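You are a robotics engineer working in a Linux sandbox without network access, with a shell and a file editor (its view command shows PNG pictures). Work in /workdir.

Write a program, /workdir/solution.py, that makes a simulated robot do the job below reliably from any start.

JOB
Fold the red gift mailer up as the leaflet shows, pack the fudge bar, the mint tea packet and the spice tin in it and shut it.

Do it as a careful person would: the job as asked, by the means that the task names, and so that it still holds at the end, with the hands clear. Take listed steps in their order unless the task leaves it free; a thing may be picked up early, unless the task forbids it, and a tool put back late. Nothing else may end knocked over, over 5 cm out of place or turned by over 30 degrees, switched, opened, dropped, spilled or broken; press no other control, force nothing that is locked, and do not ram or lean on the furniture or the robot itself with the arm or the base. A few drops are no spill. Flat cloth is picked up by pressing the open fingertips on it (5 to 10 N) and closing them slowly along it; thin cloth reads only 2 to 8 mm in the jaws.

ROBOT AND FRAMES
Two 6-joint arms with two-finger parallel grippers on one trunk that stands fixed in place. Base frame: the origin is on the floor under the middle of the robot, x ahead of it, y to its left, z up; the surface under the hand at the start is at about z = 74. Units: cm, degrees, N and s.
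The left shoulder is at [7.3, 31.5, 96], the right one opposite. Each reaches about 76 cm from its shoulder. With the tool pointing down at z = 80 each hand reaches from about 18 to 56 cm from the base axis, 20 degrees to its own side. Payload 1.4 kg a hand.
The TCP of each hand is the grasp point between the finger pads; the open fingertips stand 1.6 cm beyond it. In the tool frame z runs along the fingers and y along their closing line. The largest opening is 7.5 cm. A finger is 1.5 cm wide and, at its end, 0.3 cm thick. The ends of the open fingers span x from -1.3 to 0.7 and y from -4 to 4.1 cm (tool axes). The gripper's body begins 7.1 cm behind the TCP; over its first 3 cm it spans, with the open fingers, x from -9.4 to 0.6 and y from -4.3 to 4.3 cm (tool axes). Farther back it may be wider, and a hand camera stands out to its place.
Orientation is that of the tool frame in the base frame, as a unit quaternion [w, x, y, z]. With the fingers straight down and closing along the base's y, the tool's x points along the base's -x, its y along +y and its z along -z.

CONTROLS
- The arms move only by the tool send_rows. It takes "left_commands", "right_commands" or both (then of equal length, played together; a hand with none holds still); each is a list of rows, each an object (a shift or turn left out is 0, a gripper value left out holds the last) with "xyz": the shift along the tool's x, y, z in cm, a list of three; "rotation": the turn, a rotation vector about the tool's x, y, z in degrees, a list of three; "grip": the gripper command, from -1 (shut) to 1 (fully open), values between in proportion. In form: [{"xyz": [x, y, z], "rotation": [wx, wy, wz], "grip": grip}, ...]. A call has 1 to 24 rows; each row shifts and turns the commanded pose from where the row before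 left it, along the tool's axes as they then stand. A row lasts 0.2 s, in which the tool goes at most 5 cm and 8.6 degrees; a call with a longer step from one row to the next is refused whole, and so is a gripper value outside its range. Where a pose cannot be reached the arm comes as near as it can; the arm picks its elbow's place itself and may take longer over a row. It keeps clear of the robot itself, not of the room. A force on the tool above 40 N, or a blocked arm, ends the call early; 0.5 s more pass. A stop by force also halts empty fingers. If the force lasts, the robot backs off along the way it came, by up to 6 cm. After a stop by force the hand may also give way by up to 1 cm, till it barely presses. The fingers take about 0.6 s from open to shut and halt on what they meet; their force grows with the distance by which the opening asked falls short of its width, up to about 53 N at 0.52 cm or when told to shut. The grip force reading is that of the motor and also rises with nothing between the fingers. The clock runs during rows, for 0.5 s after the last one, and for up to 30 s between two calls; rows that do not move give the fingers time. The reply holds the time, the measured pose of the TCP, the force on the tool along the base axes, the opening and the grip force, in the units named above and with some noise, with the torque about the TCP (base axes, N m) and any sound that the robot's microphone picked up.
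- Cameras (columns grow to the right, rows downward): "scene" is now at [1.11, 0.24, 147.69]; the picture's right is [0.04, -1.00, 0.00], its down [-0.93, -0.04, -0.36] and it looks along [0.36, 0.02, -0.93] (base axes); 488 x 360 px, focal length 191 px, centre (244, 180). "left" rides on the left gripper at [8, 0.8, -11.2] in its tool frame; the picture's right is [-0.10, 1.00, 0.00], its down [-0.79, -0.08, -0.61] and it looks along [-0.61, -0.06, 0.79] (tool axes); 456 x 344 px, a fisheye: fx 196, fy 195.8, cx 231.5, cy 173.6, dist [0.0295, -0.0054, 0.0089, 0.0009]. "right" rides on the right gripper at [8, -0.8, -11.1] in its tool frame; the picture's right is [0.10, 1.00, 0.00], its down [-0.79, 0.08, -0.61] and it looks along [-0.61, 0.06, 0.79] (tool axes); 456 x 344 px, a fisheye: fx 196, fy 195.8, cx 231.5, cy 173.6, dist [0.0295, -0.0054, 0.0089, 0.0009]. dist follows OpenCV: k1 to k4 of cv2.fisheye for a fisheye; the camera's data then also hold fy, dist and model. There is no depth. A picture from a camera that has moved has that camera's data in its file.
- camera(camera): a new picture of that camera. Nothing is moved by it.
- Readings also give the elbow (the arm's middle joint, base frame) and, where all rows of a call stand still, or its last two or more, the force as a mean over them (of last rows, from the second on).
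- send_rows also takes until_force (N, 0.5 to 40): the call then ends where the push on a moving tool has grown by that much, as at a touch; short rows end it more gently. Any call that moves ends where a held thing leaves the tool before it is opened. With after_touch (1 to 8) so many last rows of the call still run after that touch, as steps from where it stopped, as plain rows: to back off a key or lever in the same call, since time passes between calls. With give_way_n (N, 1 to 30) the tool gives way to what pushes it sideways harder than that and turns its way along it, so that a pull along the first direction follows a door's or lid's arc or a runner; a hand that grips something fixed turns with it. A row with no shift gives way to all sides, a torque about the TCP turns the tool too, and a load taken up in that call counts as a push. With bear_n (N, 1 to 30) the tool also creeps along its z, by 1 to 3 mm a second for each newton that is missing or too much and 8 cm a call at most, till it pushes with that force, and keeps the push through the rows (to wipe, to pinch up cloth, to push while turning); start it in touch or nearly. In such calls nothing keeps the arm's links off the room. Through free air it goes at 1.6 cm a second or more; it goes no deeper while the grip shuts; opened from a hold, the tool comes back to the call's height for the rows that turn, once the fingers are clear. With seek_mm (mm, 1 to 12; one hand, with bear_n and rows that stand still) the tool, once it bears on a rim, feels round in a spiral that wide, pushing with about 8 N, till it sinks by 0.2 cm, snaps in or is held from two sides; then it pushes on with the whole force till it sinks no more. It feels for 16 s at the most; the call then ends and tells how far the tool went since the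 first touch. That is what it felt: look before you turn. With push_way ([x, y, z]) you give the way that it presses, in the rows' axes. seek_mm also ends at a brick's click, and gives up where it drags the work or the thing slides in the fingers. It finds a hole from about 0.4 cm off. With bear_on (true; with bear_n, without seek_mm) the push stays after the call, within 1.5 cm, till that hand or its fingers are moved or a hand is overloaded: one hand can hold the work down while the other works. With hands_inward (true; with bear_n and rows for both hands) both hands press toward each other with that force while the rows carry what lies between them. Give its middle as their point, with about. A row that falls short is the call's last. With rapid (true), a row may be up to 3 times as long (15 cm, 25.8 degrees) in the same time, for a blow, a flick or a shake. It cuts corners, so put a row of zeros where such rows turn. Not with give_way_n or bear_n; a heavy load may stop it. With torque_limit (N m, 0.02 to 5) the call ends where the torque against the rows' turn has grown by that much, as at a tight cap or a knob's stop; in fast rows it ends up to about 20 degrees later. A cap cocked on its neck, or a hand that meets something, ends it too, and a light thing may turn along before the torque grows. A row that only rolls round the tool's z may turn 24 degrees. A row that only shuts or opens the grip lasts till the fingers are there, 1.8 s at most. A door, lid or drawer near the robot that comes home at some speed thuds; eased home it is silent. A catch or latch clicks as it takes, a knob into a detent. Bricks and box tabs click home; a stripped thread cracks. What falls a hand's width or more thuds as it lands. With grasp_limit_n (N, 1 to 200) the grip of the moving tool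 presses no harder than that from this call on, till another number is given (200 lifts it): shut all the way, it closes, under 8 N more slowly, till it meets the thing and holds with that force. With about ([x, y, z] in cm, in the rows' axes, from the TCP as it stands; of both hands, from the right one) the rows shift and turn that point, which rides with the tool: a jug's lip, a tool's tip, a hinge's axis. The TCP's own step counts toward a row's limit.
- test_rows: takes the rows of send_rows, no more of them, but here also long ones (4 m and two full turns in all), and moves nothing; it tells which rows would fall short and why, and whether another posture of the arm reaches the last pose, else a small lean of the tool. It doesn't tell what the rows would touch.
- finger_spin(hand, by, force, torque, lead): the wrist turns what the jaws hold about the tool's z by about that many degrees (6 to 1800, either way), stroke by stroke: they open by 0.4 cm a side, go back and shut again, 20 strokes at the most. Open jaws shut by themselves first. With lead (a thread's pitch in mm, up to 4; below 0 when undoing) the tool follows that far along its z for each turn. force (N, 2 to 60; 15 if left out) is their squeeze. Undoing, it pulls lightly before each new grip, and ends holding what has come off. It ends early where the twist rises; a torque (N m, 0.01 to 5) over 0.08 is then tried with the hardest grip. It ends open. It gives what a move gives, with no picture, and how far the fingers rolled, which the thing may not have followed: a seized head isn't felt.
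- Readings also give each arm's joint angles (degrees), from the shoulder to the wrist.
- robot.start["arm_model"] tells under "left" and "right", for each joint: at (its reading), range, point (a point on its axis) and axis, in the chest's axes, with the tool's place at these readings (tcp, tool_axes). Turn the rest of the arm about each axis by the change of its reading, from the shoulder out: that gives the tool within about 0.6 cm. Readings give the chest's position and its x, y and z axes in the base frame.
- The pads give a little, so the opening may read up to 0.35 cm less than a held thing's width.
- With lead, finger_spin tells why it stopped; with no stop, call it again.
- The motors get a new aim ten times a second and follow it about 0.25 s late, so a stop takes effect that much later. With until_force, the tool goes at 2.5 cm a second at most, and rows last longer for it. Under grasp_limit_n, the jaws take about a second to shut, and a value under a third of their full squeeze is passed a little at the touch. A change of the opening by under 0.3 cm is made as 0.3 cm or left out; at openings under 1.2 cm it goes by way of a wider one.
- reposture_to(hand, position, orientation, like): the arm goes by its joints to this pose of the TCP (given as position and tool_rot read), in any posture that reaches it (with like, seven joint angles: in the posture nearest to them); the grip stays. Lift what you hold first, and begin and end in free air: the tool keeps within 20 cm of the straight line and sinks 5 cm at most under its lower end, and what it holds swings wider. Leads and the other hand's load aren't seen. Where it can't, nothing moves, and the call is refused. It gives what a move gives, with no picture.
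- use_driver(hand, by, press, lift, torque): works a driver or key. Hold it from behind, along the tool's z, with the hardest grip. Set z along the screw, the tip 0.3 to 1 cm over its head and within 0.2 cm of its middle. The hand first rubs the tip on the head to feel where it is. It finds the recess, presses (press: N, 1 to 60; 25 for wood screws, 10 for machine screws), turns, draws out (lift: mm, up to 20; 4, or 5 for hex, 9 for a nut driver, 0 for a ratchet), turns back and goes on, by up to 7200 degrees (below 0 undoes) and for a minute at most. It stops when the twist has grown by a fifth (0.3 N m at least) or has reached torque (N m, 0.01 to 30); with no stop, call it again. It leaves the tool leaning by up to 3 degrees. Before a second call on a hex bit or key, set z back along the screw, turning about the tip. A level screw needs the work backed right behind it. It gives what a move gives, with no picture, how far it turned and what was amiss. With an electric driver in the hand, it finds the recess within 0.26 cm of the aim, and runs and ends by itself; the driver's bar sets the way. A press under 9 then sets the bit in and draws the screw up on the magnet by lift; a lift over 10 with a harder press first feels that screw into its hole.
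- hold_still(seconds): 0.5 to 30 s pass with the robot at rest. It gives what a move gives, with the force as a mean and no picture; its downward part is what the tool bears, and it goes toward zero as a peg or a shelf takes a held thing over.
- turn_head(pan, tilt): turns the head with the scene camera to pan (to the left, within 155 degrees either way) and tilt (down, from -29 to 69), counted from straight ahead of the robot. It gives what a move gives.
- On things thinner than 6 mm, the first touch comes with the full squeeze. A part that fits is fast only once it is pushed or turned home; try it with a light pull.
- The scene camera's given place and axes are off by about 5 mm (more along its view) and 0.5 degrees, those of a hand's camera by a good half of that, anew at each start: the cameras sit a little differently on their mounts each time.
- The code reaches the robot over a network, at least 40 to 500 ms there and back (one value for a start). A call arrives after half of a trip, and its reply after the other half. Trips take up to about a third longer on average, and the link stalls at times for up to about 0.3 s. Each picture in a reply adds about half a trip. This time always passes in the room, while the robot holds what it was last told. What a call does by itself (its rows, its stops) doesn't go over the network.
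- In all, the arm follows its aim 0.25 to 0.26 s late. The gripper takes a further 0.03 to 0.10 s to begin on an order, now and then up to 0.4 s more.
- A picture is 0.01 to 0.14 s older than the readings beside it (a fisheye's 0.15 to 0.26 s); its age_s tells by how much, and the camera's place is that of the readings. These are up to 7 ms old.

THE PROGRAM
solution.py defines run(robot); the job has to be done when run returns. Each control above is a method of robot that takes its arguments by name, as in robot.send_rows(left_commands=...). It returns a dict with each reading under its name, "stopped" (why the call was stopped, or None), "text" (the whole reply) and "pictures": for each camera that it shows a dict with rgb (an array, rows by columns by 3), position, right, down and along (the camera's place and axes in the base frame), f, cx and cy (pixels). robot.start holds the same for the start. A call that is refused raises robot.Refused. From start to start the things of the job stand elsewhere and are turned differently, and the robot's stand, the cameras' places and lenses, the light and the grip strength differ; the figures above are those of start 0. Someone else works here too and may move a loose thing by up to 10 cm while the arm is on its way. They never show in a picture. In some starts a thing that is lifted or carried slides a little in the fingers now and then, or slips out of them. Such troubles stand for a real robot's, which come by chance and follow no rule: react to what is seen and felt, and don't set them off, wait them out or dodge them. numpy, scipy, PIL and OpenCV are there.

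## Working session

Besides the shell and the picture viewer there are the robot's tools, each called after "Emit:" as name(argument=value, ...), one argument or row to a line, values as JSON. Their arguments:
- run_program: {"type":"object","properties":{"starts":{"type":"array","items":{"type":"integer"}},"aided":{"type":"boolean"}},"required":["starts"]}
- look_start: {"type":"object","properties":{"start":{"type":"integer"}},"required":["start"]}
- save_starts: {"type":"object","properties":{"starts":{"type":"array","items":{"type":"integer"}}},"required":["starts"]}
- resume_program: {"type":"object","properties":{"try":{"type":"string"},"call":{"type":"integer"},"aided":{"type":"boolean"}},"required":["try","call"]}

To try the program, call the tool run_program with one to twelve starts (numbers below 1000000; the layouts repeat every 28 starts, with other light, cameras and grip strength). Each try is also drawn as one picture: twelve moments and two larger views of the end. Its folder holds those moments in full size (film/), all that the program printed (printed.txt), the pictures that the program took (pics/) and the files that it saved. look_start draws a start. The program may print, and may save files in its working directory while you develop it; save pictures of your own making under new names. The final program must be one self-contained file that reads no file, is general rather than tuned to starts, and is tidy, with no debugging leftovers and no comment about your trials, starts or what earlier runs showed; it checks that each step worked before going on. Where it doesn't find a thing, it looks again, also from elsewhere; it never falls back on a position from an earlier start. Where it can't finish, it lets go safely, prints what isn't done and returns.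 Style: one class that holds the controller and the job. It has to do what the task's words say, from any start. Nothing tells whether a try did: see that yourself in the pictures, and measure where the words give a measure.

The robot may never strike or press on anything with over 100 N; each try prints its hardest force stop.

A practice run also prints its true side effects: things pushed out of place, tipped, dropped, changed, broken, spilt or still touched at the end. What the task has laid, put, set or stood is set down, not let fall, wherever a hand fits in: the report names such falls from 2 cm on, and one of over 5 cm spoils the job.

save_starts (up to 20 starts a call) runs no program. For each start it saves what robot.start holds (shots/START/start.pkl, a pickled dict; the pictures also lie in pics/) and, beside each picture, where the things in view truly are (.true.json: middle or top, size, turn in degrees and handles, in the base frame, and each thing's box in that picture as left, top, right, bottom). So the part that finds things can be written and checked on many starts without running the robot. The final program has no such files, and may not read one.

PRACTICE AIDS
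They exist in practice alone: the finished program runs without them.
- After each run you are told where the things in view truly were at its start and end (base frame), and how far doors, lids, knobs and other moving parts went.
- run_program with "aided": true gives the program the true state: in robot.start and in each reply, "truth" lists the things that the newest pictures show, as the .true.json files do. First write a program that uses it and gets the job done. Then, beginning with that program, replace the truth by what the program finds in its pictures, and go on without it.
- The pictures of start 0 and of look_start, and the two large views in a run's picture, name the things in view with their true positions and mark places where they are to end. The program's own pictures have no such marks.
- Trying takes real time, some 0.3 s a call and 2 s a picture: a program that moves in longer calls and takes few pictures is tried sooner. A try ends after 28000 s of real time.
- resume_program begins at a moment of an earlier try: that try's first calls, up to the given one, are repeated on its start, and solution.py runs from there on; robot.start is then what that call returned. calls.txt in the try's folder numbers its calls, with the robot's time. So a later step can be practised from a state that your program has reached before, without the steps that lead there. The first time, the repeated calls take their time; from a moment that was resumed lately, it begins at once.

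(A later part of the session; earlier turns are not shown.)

```bash
cd /workdir; cat src/50_pack.py src/60_shut.py; cat dev/dbg.py dev/exp.py res.sh last.sh
```

```text
    # ---------------------------------------------------------------- handling the treats

    def locate(self, name):
        """Looks for a treat on the table from the head, then from each hand."""
        for pan in (0, 35, -35):
            self.reading = self.robot.turn_head(pan=pan, tilt=60)
            place = self.find_treat(self.shoot('scene'), name)
            if place is not None:
                break
        if pan:
            self.reading = self.robot.turn_head(pan=0, tilt=60)
        for hand, x, y in [(hand, x, y) for hand in HANDS for x, y in ((46, 48), (44, 32), (28, 36))]:
            if place is None:
                self.travel(hand, dict(at=(x, y, 18), rot=aim(-70, 5, -15)), frame=self.square())
                place = self.find_treat(self.steady_shot(hand), name, self.point(hand), 12)
                self.park(hand)
        if place is None:
            raise Trouble(f'the {name} is nowhere to be seen')
        self.treats[name] = place

    def steady_shot(self, hand):
        self.set_grip(hand, None)
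        return self.shoot(hand)

    def homeward(self, hand, place):
        """Distance and azimuth from a place to an arm's base."""
        way = complex(*(self.arms[hand]['points'][0, :2] - place[:2]))
        return abs(way), np.degrees(np.angle(way))

    def grip_stop(self, place, grasp, height=0.):
        """The stop of the fingertips for a treat at (x, y, yaw)."""
        _, flip, skew, lean = grasp
        return dict(at=np.array([*place[:2], TABLE + height]), rot=leaning(place[2] + flip + skew, lean))

    def can_grasp(self, place, grasp):
        return all(self.can_reach(grasp[0], **self.grip_stop(place, grasp, height)) for height in (0, 9))

    def choose_grasp(self, name, square):
        """The best grasp (hand, flip, skew, lean) of a treat; square ones alone will do for packing it."""
        place, options = self.treats[name], []
        round_one = name == 'spice tin'
        for hand in HANDS:
            distance, home = self.homeward(hand, place)
            for flip in np.arange(0, 360, 15 if round_one else 180):
                for skew in (0,) if round_one else (0, -8, 8) if square else (0, -8, 8, -16, 16):
                    aside = abs((place[2] + flip + skew - home + 180) % 360 - 180)
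                    for lean in (28, 24, 32) if square else (28, 36, 15, 5, -8, -20):
                        cost = .15 * abs(skew) + .05 * abs(lean - 28) + .02 * aside + .1 * distance
                        options += [(cost, (hand, flip, skew, lean))] * bool(aside < 115 and distance < 66)
        return next((grasp for _, grasp in sorted(options) if self.can_grasp(place, grasp)), None)

    def pick(self, name, grasp):
        """Takes a treat gently, after a close look at it. Tells whether the hand has it."""
        hand = grasp[0]
        self.reach(hand, self.grip_stop(self.treats[name], grasp, 9), offset=NOSE, grip=1)
        for height in (6, 3):
            self.move(hand, self.grip_stop(self.treats[name], grasp, height), offset=NOSE)
            before, place = self.treats[name], self.find_treat(self.steady_shot(hand), name, self.treats[name])
            self.log(f'{name} {np.round(before, 1)} seen {place if place is None else np.round(place, 1)} {self.score:.2f} {grasp[2:]}')
            if place is None or np.linalg.norm(place[:2] - before[:2]) > 3:
                return self.retreat(hand)
            self.treats[name] = np.r_[place[:2], before[2] + (place[2] - before[2] + 90) % 180 - 90]
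        place = self.treats[name]
        self.move(hand, self.grip_stop(place, grasp, 2.6), dict(self.grip_stop(place, grasp), pace=.6), dict(push=-2.5 * UP, rows=2),
                  offset=NOSE)
        touch = self.point(hand, NOSE)[2] - TABLE
        if touch < 1.2:
            self.move(hand, dict(self.grip_stop(place, grasp, touch + .35), rows=2), offset=NOSE)
            self.set_grip(hand, -1, grasp_limit_n=4)
            self.wait(1)
            self.log(f"gripped {self.reading[hand + '_gripper_width']} {self.reading[hand + '_finger_force']} {touch:.1f}", hand, NOSE)
            if self.holds(hand, name):
                return True
        return self.retreat(hand)

    def holds(self, hand, name):
        return -.7 < self.reading[hand + '_gripper_width'] - 2 * TREATS[name][1] < 1.2

    def retreat(self, hand, height=10.):
        """Opens a hand, lifts it straight up and parks it."""
        self.set_grip(hand, 1, grasp_limit_n=200)
        self.move(hand, dict(at=[*self.point(hand, NOSE)[:2], TABLE + height]), offset=NOSE)
        self.park(hand)

    def carry(self, hand, name, *stops):
        """Moves a treat, and tells whether the hand still has it."""
        try:
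            self.move(hand, *stops, offset=NOSE, pace=2, carrying=True)
        except Trouble as trouble:
            self.log(str(trouble))
            return False
        return self.holds(hand, name)

    def shift_treat(self, name, grasp, room):
        """Sets a treat down where there is room, lengthwise toward the shoulder."""
        hand, flip, skew, _ = grasp
        others = [place[:2] for other, place in self.treats.items() if other != name]
        spots = [np.array([x, -SIDE[hand] * y]) for x in np.arange(max(self.edge[0] + 8, 36), 55) for y in range(30, 49)]
        spots.sort(key=lambda spot: .05 * np.linalg.norm(spot - self.treats[name][:2]) + max(8 - room(spot), 0)
                   + sum(2 * max(12 - np.linalg.norm(spot - other), 0) for other in others))
        places = [np.r_[spot, self.homeward(hand, spot)[1] - flip - skew] for spot in spots]
        place = next(place for place in places if self.can_grasp(place, grasp))
        if self.pick(name, grasp):
            if self.carry(hand, name, self.grip_stop(self.treats[name], grasp, 3.5), self.grip_stop(place, grasp, 3.5)):
                self.carry(hand, name, dict(self.grip_stop(place, grasp, .4), pace=.6), dict(push=-1.5 * UP, rows=2))
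            self.log('set', hand, NOSE)
            self.retreat(hand, 7)

    def rake(self, name):
        """Draws a far treat toward a shoulder, with the shut fingers over its far edge."""
        place = self.treats[name]
        hand = min(HANDS, key=lambda hand: self.homeward(hand, place))
        distance, home = self.homeward(hand, place)
        depth = min(TREATS[name] / (np.abs(heading(home - place[2])[:2]) + 1e-6))

        def stop(beyond, height):
            return dict(at=np.array([*place[:2], TABLE + height]) - (depth + beyond) * heading(home), rot=rot)

        for beyond, lean, side in [(beyond, lean, side) for beyond in (3, 2, 1, 0) for lean in (40, 50, 60) for side in (1, -1)]:
            rot = about(heading(home + 90), lean) @ aim(home + 90 * side * SIDE[hand])
            body = stop(beyond, 0)['at'] + np.vstack(self.hand_hulls(0)) @ rot.T
            if self.from_leaflet(body).min() > 1 and all(self.can_reach(hand, **stop(beyond, height)) for height in (1, 5)):
                self.reach(hand, stop(beyond - 6, 10), offset=NOSE, grip=-1)
                self.move(hand, stop(beyond, 4), dict(stop(beyond, .7), pace=.6), dict(stop(51 - distance, .7), pace=1), offset=NOSE)
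                self.log(f'raked {beyond} {lean}', hand, NOSE)
                self.move(hand, stop(53 - distance, 3), stop(53 - distance, 11), offset=NOSE)
                return self.park(hand)
        raise Trouble(f'the {name} is out of reach')

    def clear_table(self, goal):
        """Moves the treats that would be in the way to the table's sides."""
        poses = [(complex(*self.x[:2]), self.x[5])] + [push[5:] for push in self.plan_pushes(goal)]
        taken = np.concatenate([place + np.exp(1j * yaw) * self.outline() for place, yaw in poses]
                               + [goal[0] - 1j * np.array([35 - 16j, 35 + 2j, 22 + 24j, -22 + 24j, -35 + 2j, -35 - 16j])])
        taken = cv2.convexHull(np.column_stack([taken.real, taken.imag]).astype(np.float32))
        for name in TREATS:
            self.locate(name)
        for name in sorted(TREATS, key=lambda name: self.treats[name][0]):
            self.stage(name, lambda at: -cv2.pointPolygonTest(taken, (float(at[0]), float(at[1])), True))

    def stage(self, name, room):
        """Makes sure that a treat lies where there is room and where a square grasp gets it. Gives that grasp."""
        for _ in range(6):
            self.locate(name)
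            grasp = self.choose_grasp(name, True)
            if grasp and room(self.treats[name]) > 5:
                return grasp
            grasp = grasp or self.choose_grasp(name, False)
            if grasp:
                self.shift_treat(name, grasp, room)
            else:
                self.rake(name)
        raise Trouble(f'the {name} cannot be moved aside')

    def pack(self, name):
        """Lays a treat in the box."""
        def stop(x, y, z):
            origin, axes = self.ground()
            return dict(at=origin + axes @ [x, y, z], rot=leaning(np.degrees(self.x[5]) - 90, grasp[3]))

        grasp = self.stage(name, lambda at: np.abs(at[1] - self.x[1]) - 17)
        if not self.pick(name, grasp):
            return
        hand, (x, level) = grasp[0], PACKED_AT[name]
        beside = 22 * np.sign(self.x[1] - self.treats[name][1])
        if not self.carry(hand, name, self.grip_stop(self.treats[name], grasp, 3.5), stop(beside, -1, 3.5)):
            return self.retreat(hand)
        self.look()
        laid = self.carry(hand, name, stop(beside, -1, 9.8), stop(x, -1, 9.8), stop(x, -.5, 8.6), dict(stop(x, .5, level + 2.8), pace=1))
        if laid:
            self.carry(hand, name, dict(stop(x, .5, level + .3), pace=.6), dict(push=-1.5 * UP, rows=2))
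        self.log('laid', hand, NOSE)
        self.set_grip(hand, (2 * TREATS[name][1] + .9) / 3.75 - 1, grasp_limit_n=200)
        x, y, z = (self.point(hand, NOSE) - self.ground()[0]) @ self.ground()[1]
        self.move(hand, stop(x, y, max(z, level + 2.5)), stop(x, min(y, -1), 10), stop(beside, -2, 11), offset=NOSE, pace=1.5)
        self.park(hand)
        view = self.look()
        if self.shows_packed(view, name) or laid and self.find_treat(view, name) is None:
            del self.treats[name]

    # ---------------------------------------------------------------- wings, flap and lid

    def fold_wing(self, hand, target=172):
        """Sweeps a wing round, flat on the lid, since it springs back. The lid gives way forward, then backward."""
        def stop(angle, force=1.3):
            given = max(rest, -14) + 6
            lid = np.interp(angle, (0, 25, 100, 170), (rest + 2, given, given, min(rest, -12) - 8)) if force else rest
            at, axes = bent('wing', (np.interp(angle, (100, 150), (12.3, 13)), 19, -.6), back=self.angle('back'), lid=lid, wing=angle)
            return dict(at=at, rot=about(UP, np.interp(angle, (20, 140), (-5, -44))) @ aim(-120, 68), push=force * axes[:, 2], pace=1)

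        self.take_front(OTHER[hand])
        start, rest = self.angle(hand + ' wing'), self.angle('lid')
        first = stop(start - 28, 0)
        self.travel(hand, dict(first, at=first['at'] + [7, 0, 0]), grip=-1)
        self.work(hand, dict(first, pace=1.5), *[stop(angle) for angle in np.linspace(start, target, 12)])
        self.log('over', hand)
        self.wait(5)
        stops = [dict(stop(angle), push=(0, 0, 0), pace=2) for angle in np.linspace(target - 20, 75, 4)]
        self.work(hand, *stops, dict(at=stops[-1]['at'] + [12, -2, 2]))
        self.expect(15, hand, wing=98)
        self.expect(6, lid=-16)
        self.look()

    def lid_point(self, lean, flap, reach, depth=CARD / 2):
        """A point on the flap (reach above 0) or on the lid, by its distance from their crease, and that panel's axes.

        lean is the lid's angle forward from upright.
        """
        back = self.angle('back')
        return bent('flap' if reach > 0 else 'lid', (3.5, 23.91 + reach, depth), back=back, lid=lean + 90 - back, flap=flap)

    def lid_lean(self):
        return self.angle('back') + self.angle('lid') - 90

    def bend_flap(self, hand, lean=-55., flap=125.):
        """Grips the tuck flap and turns it forward while the lid gives way backward."""
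        def stop(lean, flap, reach=3., force=0.):
            normal = self.lid_point(lean, 0, -1)[1]
            return dict(at=self.lid_point(lean, flap, reach)[0], rot=aim(0, 50, -lean - flap), pace=1,
                        push=-force * (normal[:, 2] + .5 * normal[:, 1]))

        self.take_front(OTHER[hand])
        start = self.lid_lean(), self.angle('flap')
        first = stop(*start)
        self.travel(hand, dict(first, at=first['at'] + [17, 0, 2]), grip=.3)
        self.work(hand, dict(first, at=first['at'] + [6, 0, 1.5], pace=2), first)
        self.set_grip(hand, -1, grasp_limit_n=30)
        self.log(f"flap held {self.reading[hand + '_gripper_width']}", hand)
        self.work(hand, *[stop(*angles, 3, min(i, 3)) for i, angles in enumerate(np.linspace(start, (lean, flap), 9))])
        self.log('bent', hand)
        self.wait(5)
        rest = .62 * (lean + 7), .62 * (flap - 7)
        self.work(hand, *[stop(*angles) for angles in np.linspace((lean, flap), rest, 4)[1:]])
        self.set_grip(hand, 0)
        self.work(hand, dict(at=stop(*rest, 5)['at'] + [15, 0, 0], pace=2))
        self.expect(10, lid=rest[0] + 3, flap=rest[1])
        self.look()

    def straddle(self, lean, flap, tilt, slack, reach, force=0.):
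        """The front fingertip on the flap and the other finger behind the lid, with the tool tilted forward."""
        rot = aim(0, 48, -tilt)
        front = self.lid_point(lean, flap, reach, 0)[0]
        crease = self.lid_point(lean, flap, 0, 0)[0]
        depth = max(0, (crease - front) @ heading(90 + tilt)[[2, 0, 1]])
        width = (front - crease) @ rot[:, 1] + depth * np.tan(np.radians(max(lean - tilt, 0))) + slack
        return dict(at=front, rot=rot, pad=np.array([.4, np.clip(width, .3, 7.5) / 2, 1.5]), push=-force * UP, pace=.7)

    def catch_flap(self, hand):
        """Presses the flap down on the wings, so that lid and flap make a wedge between the fingers."""
        lean, flap = self.lid_lean(), self.angle('flap')
        first = self.straddle(lean, flap - 20, 0, 3, 5.5)
        self.travel(hand, dict(first, at=first['at'] + [13, 0, 1]), offset=first['pad'], grip=first['pad'][1] / 1.875 - 1)
        self.work(hand, dict(first, pace=1.5), self.straddle(.7 * lean, flap + 2, -3, 2, 5.2, 1),
                  self.straddle(-4, 86, -5, 1.5, 4.7, 2.5), self.straddle(-3, 102, -8, .5, 4.3, 3.5), self.wedge(0), offset=first['pad'])
        self.log(f"w {self.reading[hand + '_gripper_width']}", hand, WEDGE)

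    def wedge(self, lean):
        return dict(self.straddle(lean, 123, max(lean - 33, -8), 0, 3.9, 3.5), pad=WEDGE)

    def shut_lid(self, hand):
        """Leads the wedge down until the flap is behind the front wall, then presses the lid home."""
        for lean in (10, 20, 30, 40, 48, 56, 65):
            stop = self.wedge(lean)
            self.work(hand, stop, offset=WEDGE)
            self.log(f"w {self.reading[hand + '_gripper_width']}", hand, WEDGE)
            if abs(self.local(hand, WEDGE)[2] - stop['at'][2] - .4) > 1.4:
                raise Trouble('the lid does not follow')
        wide = np.array([.4, -3.5, 1.5])
        self.work(hand, dict(rot=aim(0, 48, -3), pad=wide, push=(0, 0, -2.5), rows=8), offset=WEDGE * [1, -1, 1])
        self.work(hand, *[dict(at=self.lid_point(lean, 100, -4.2, 0)[0], push=(0, 0, -2.5), pace=.6) for lean in (72, 81, 90)],
                  dict(push=(0, 0, -8), rows=6), offset=wide)
        self.log('pressed', hand, wide)
        self.work(hand, dict(at=self.local(hand, wide) + [0, 0, .5]), dict(at=(6, 0, 13), pace=1), dict(at=(20, 0, 14)), offset=wide)
import sys,os,pickle,glob,time,copy,traceback,importlib
import sol
from sol import *
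from PIL import Image
np.set_printoptions(precision=2,suppress=True,linewidth=200)
TN={'front wall':'front','back wall':'back','lid':'lid','tuck flap':'flap'}
for h in HANDS: TN.update({f'{h} front ear':f'{h} front ear',f'{h} back ear':f'{h} back ear',f'{h} lid wing':f'{h} wing',f'{h} outer wall':f'{h} outer',f'{h} wall top':f'{h} top',f'{h} inner wall':f'{h} inner'})
SHORT={n:''.join(w[0] for w in n.split()) if ' ' in n else n for n in NAMES}
STATIC=('robot','panel_map','edge_points','edge_normals','edge_panels','moved_by')
def overlay(j,view,x=None,scale=2):
    x=j.x if x is None else x
    im=cv2.resize(view['rgb'],None,fx=scale,fy=scale,interpolation=cv2.INTER_CUBIC)
    pts,pan,px,n,sil=j.visible_edges(view,x,*j.unfold(x)[:2])
    for p,s in zip(px,sil): cv2.circle(im,tuple(int(v) for v in (p+.5)*scale),1,(0,255,0) if s else (0,255,255),-1)
    cs,_=cv2.findContours(cv2.resize(view['clear'],None,fx=scale,fy=scale),cv2.RETR_LIST,cv2.CHAIN_APPROX_SIMPLE); cv2.drawContours(im,cs,-1,(60,60,255),1)
    return im
def slim(v): return {k:(w.copy() if k=='error' else w) for k,w in v.items() if k not in('light','red','redness','clear','warm','yellow')}
def errors(e,t,stale=(),lim=4):
    d=e-t; d[5]=(d[5]+np.pi)%(2*np.pi)-np.pi; o=[]
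    if np.hypot(*d[:2])>.35 or abs(d[5])>.025: o.append(f'{d[0]:.1f},{d[1]:.1f},{np.degrees(d[5]):.1f}')
    if np.hypot(*d[3:5])>.06: o.append(f'tip{np.degrees(np.hypot(*d[3:5])):.0f}')
    return ' '.join(o+[f'{SHORT[k]}{np.degrees(d[i]):+.0f}' for k,i in CREASE.items() if abs(d[i])>np.radians(lim) and k not in stale])
class Abort(Exception): pass
class Spy:
    def __init__(s,robot): s.r=robot; s.start=robot.start; s.Refused=robot.Refused; s.n=0; s.job=None; s.truth={}; s.marks=[]; s.see(robot.start)
    def see(s,r):
        for t in r.get('truth') or []:
            n=t['name'].replace('red gift mailer','').strip() or 'box'; s.truth[TN.get(n,n)]=dict(t,n=s.n)
    def __getattr__(s,k):
        f=getattr(s.r,k)
        def g(**kw):
            r=f(**kw); s.n+=1; s.see(r); s.last=r
            for key in r:
                if not key.startswith(('left_','right_','chest','head','text','truth','time','stopped','pictures','taken')) and 'allow a turn' not in key and 'stops so far' not in key: print('NOTE',s.n,key,str(r[key])[:200])
            for l in r['text'].split(chr(10)):
                if any(w in l.lower() for w in ('click','sound','thud','heard','crack','snap')): print('SOUND',s.n,l[:160])
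            if r.get('stopped'): print('STOP',s.n,r['stopped'])
            return r
        return g
class Dev(MailerJob):
    def __init__(s,robot):
        spy=Spy(robot)
        if robot.start.get('time',1)>0.01 or 'arm_model' not in robot.start:
            src=pickle.load(open('/workdir/dev/resume.pkl','rb')); s.pinned={}; s.treats={}; s.unsettled=set(); s.__dict__.update(src['state']); s.tries={}; s.trace=(); s.until=None; s.patience=2; s.cheat=True; spy.n=src['n']; spy.truth=src['truth']; spy.see(robot.start); s.robot=spy; s.build_model()
            if 'left_position' in robot.start: assert np.abs(np.array(robot.start['right_position'])-s.reading['right_position']).max()<1.5,'wrong resume state'
        else: MailerJob.__init__(s,spy)
    def mark(s,name):
        st={k:v for k,v in s.__dict__.items() if k not in STATIC}; st['reading']={k:v for k,v in s.reading.items() if k!='pictures'}
        pickle.dump(dict(state=st,n=s.robot.n,truth=s.robot.truth),open(f'm_{name}.pkl','wb')); print(f'== {name} call {s.robot.n} t={s.reading["time"]}')
    def shoot(s,c):
        v=MailerJob.shoot(s,c); n=f'p{s.robot.n:03d}_{c}'; v['n']=s.robot.n
        if not s.inlook: pickle.dump(dict(view=slim(v),x=s.x.copy(),cov=s.cov.copy(),truth=copy.deepcopy(s.robot.truth),n=s.robot.n),open(n+'.pkl','wb')); Image.fromarray(v['rgb']).save(n+'.png')
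        return v
    inlook=False; cheat=True
    def look(s,shift=.4):
        s.inlook=True; s.n0=s.robot.n
        try: return MailerJob.look(s,shift)
        finally: s.inlook=False
    def update(s,views,shift):
        rec=dict(views=[slim(v) for v in views],x=s.x.copy(),cov=s.cov.copy(),shift=shift,tag=sys._getframe(3).f_code.co_name+'<'+sys._getframe(4).f_code.co_name,pinned=list(s.pinned)); drift=dict(s.drift)
        if not hasattr(s,'bias'): s.bias=np.zeros(3)
        MailerJob.update(s,views,shift); est=s.x.copy(); out=''
        if 'box' in s.robot.truth:
            s.tx=est.copy(); t=s.true_state(s.n0); t[22:]=rec['x'][22:]; t[[0,1,5]]+=s.bias; rec['true']=t; rec['stale']=set(s.stale); out=errors(est,t,s.stale)
            if s.cheat:
                for k in s.stale: t[CREASE[k]]=rec['x'][CREASE[k]]
                if np.hypot(*t[3:5])<.03: t[2:5]=0
                s.x=t.copy(); s.drift=drift; c=s.cov; s.cov=rec['cov']*0; s.cov[22:,22:]=rec['cov'][22:,22:]; s.cov[:22,:22]=np.diag(np.minimum(np.diag(c)[:22],[.04]*3+[1e-4]*3+[1e-3]*16))
        pickle.dump(rec,open(f'l{s.robot.n:03d}.pkl','wb')); s.show(f"L {rec['tag']} [{out}]",since=s.n0)
    def calibrate(s):
        MailerJob.calibrate(s)
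        if 'box' in s.robot.truth:
            s.tx=s.x.copy(); x=s.true_state(s.robot.n-1); s.bias=s.x[[0,1,5]]-x[[0,1,5]]; s.bias[2]=(s.bias[2]+np.pi)%(2*np.pi)-np.pi; print('bias',s.bias*[1,1,57.3],'edge',s.edge,'place',s.blank_place)
    def insist(s,what,done,step,*a,**k):
        def step2(*a):
            s.mark(f'{s.robot.n:03d}'); s.tries=getattr(s,'tries',{}); k=what+str([s.angle(n)>v for n,v in (('front',10),('back',6),('back',22),('left inner',12),('right inner',12))]); s.tries[k]=s.tries.get(k,0)+1
            if s.tries[k]>s.patience: raise Abort(what)
            step(*a)
        if s.until and s.until in what: raise Abort('until')
        MailerJob.insist(s,what,done,step2,*a,**k)
    until=None; patience=2; trace=()
    def work(s,hand,*stops,offset=TIP,**k):
        if sys._getframe(1).f_code.co_name not in s.trace: return MailerJob.work(s,hand,*stops,offset=offset,**k)
        for st in stops:
            MailerJob.work(s,hand,st,offset=offset,**k); offset=st.get('pad',offset); s.log(' . '+','.join('%.1f'%a for a in st.get('push',(0,0,0))),hand,offset)
    def align(s,goal):
        MailerJob.align(s,goal); s.mark(f'{s.robot.n:03d}')
    def log(s,tag='',hand=None,offset=TIP): s.show(tag,hand,np.asarray(offset)*[1,SIDE[hand] if hand else 1,1])
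    def peek(s,*cams):
        for c in cams: s.shoot(c)
    def true_state(s,since=None):
        from scipy.optimize import least_squares
        T={k:t for k,t in s.robot.truth.items() if t['n']>=(since or s.robot.n)}; T['box']=s.robot.truth['box']; x=getattr(s,'tx',s.x).copy(); t=T['box']; x[:2]=t['centre'][:2]; x[5]=np.radians(t['yaw']); x[2:5]=0
        for k in CREASE:
            if k in T and 'now' in T[k]: x[CREASE[k]]=np.radians(T[k]['now'])
        def res(d):
            y=x.copy(); y[:22]+=d; R,S,_=s.unfold(y); o=[d[:6]*[1,1,.1,1,1,10],[d[CREASE[k]]*(100 if k in T else .05) for k in CREASE]]
            for i,n in enumerate(NAMES):
                k='box' if i==0 else n
                if k in T:
                    P=np.array(PANELS[n][3]); o.append(R[i]@np.r_[(P.min(0)+P.max(0))/2,.15]+S[i]-T[k]['centre'])
            return np.concatenate(o)
        x[:22]+=least_squares(res,np.zeros(22),loss='soft_l1',f_scale=.2,max_nfev=15).x; s.tx=x; kids={k:[n for i,n in enumerate(NAMES) if s.moved_by[i,NAMES.index(k)]] for k in CREASE}
        s.stale={k for k in CREASE if not any(n in T for n in kids[k])}; return x
    def show(s,tag='',hand=None,offset=TIP,since=None):
        T=s.robot.truth; t=T.get('box'); f=lambda v:','.join('%.1f'%a for a in v); o,B=s.frame(); out=f'{s.robot.n} {tag}'
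        if hand:
            p,R=s.chain(hand,s.goal[hand])[:2]; out+=f" d {f((p+R@offset-o)@B)} at {f((s.point(hand,offset)-o)@B)} F {','.join('%.0f'%a for a in np.array(s.reading[hand+'_wrist_force'])@B)}"
        if t: x=np.degrees(s.true_state(since)); out+=f" | {f(t['centre'])} {t['yaw']:.0f} t{t['tilt']} "+' '.join(f"{SHORT[k]}={x[CREASE[k]]:.0f}{'?' if k in s.stale else ''}" for k in CREASE if abs(x[CREASE[k]])>1.5)
        print(out)
    def items(s):
        o,B=s.ground(); print('  items',' | '.join(f"{n[:3]} {np.round(s.robot.truth[n]['centre'],1).tolist()} box {np.round((s.robot.truth[n]['centre']-o)@B,1).tolist()} {s.robot.truth[n]['yaw']:.0f} t{s.robot.truth[n]['tilt']}{'' if s.robot.truth[n]['n']==s.robot.n else '?'}" for n in TREATS if n in s.robot.truth))
def main(robot,f,cls=Dev):
    so=sys.stdout; sys.stdout=open('out.txt','w',buffering=1); j=None
    try: j=cls(robot); f(j)
    except Abort as e: print('ABORT',e)
    except Exception: print(traceback.format_exc(limit=-4).replace("    ","").replace("^","").replace("~","")[-420:])
    finally:
        if j: j.mark('end')
        sys.stdout=so
def offline(start=0):
    class R: pass
    r=R(); r.start=pickle.load(open(f'/workdir/shots/{start}/start.pkl','rb')); return MailerJob(r)
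def loadview(j,f):
    d=pickle.load(open(f,'rb')); j.x=d['x']; j.cov=d['cov']; return j.develop(d['view']),d
from dbg import *
def trial(j,h,tag,*a,**k):
    try: return trial1(j,h,tag,*a,**k)
    except Trouble as e: print(tag,e)
def trial1(j,h,tag,e,n,rot,off,N,names,grip=1,top=1.6,lead=1.2,step=.3,press=1):
    e=np.array([*e,0.]); n=np.array([*n,0.]); off=np.array(off); T=j.robot.truth
    j.travel(h,dict(at=e+lead*n+[0,0,4],rot=rot),offset=off,grip=grip)
    j.work(h,dict(at=e+lead*n+[0,0,1]),dict(at=e+lead*n+[0,0,-.4],pace=.5),offset=off); z0=j.local(h,off)[2]
    j.work(h,dict(at=e+[0,0,z0-.15]),dict(push=-N*n+[0,0,-2]),dict(push=-N*n+[0,0,-press],rows=3),dict(push=-N*n+[0,0,-1.5]),offset=off,pace=.4); p=j.local(h,off); out=f'{tag} z0 {z0:.2f} edge {(p-e)@n:.2f} z {p[2]:.2f}:'
    for z in np.arange(step,top+.01,step):
        j.work(h,dict(at=p+[0,0,z],push=-N*n),offset=off); q=j.local(h,off)
        out+=f' [{(q-p)@n:.1f} {q[2]-p[2]:.1f} '+'/'.join('%.0f'%T[k]['now'] for k in names)+']'
        if (q-p)@n<-1.2: break
    j.work(h,dict(at=q+[0,0,.3]),dict(at=e+2*n+[0,0,q[2]+.5]),dict(at=e+2*n+[0,0,4]),offset=off)
    print(out,'rest','/'.join('%.0f'%T[k]['now'] for k in names),T['box']['centre'],T['box']['yaw']); return sum(T[k]['now'] for k in names)
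#!/bin/bash
# usage: res.sh run mark : choose the state for resume_program
cp /workdir/runs/$1/m_$2.pkl /workdir/dev/resume.pkl; python3 -c "
import pickle; print('$1 call',pickle.load(open('/workdir/dev/resume.pkl','rb'))['n'])"
#!/bin/bash
# usage: [G=regex] [R=runprefix] last.sh [cols scale [glob]] : prints out.txt of all runs of the newest call
n=${R:-$(ls /workdir/runs | tail -1 | cut -c1-3)}
for d in /workdir/runs/${n}*; do cd $d; echo "# $(basename $d)"; grep -E "${G:-.}" out.txt > /tmp/o.txt; python3 /workdir/dev/brief.py /tmp/o.txt | cut -c1-${W:-220} | tail -${T:-200}; grep -A30 Traceback printed.txt; done
[ -n "$1" ] && python3 /workdir/dev/mont.py $1 $2 ${3:-p[0-9]*.png}
exit 0
```

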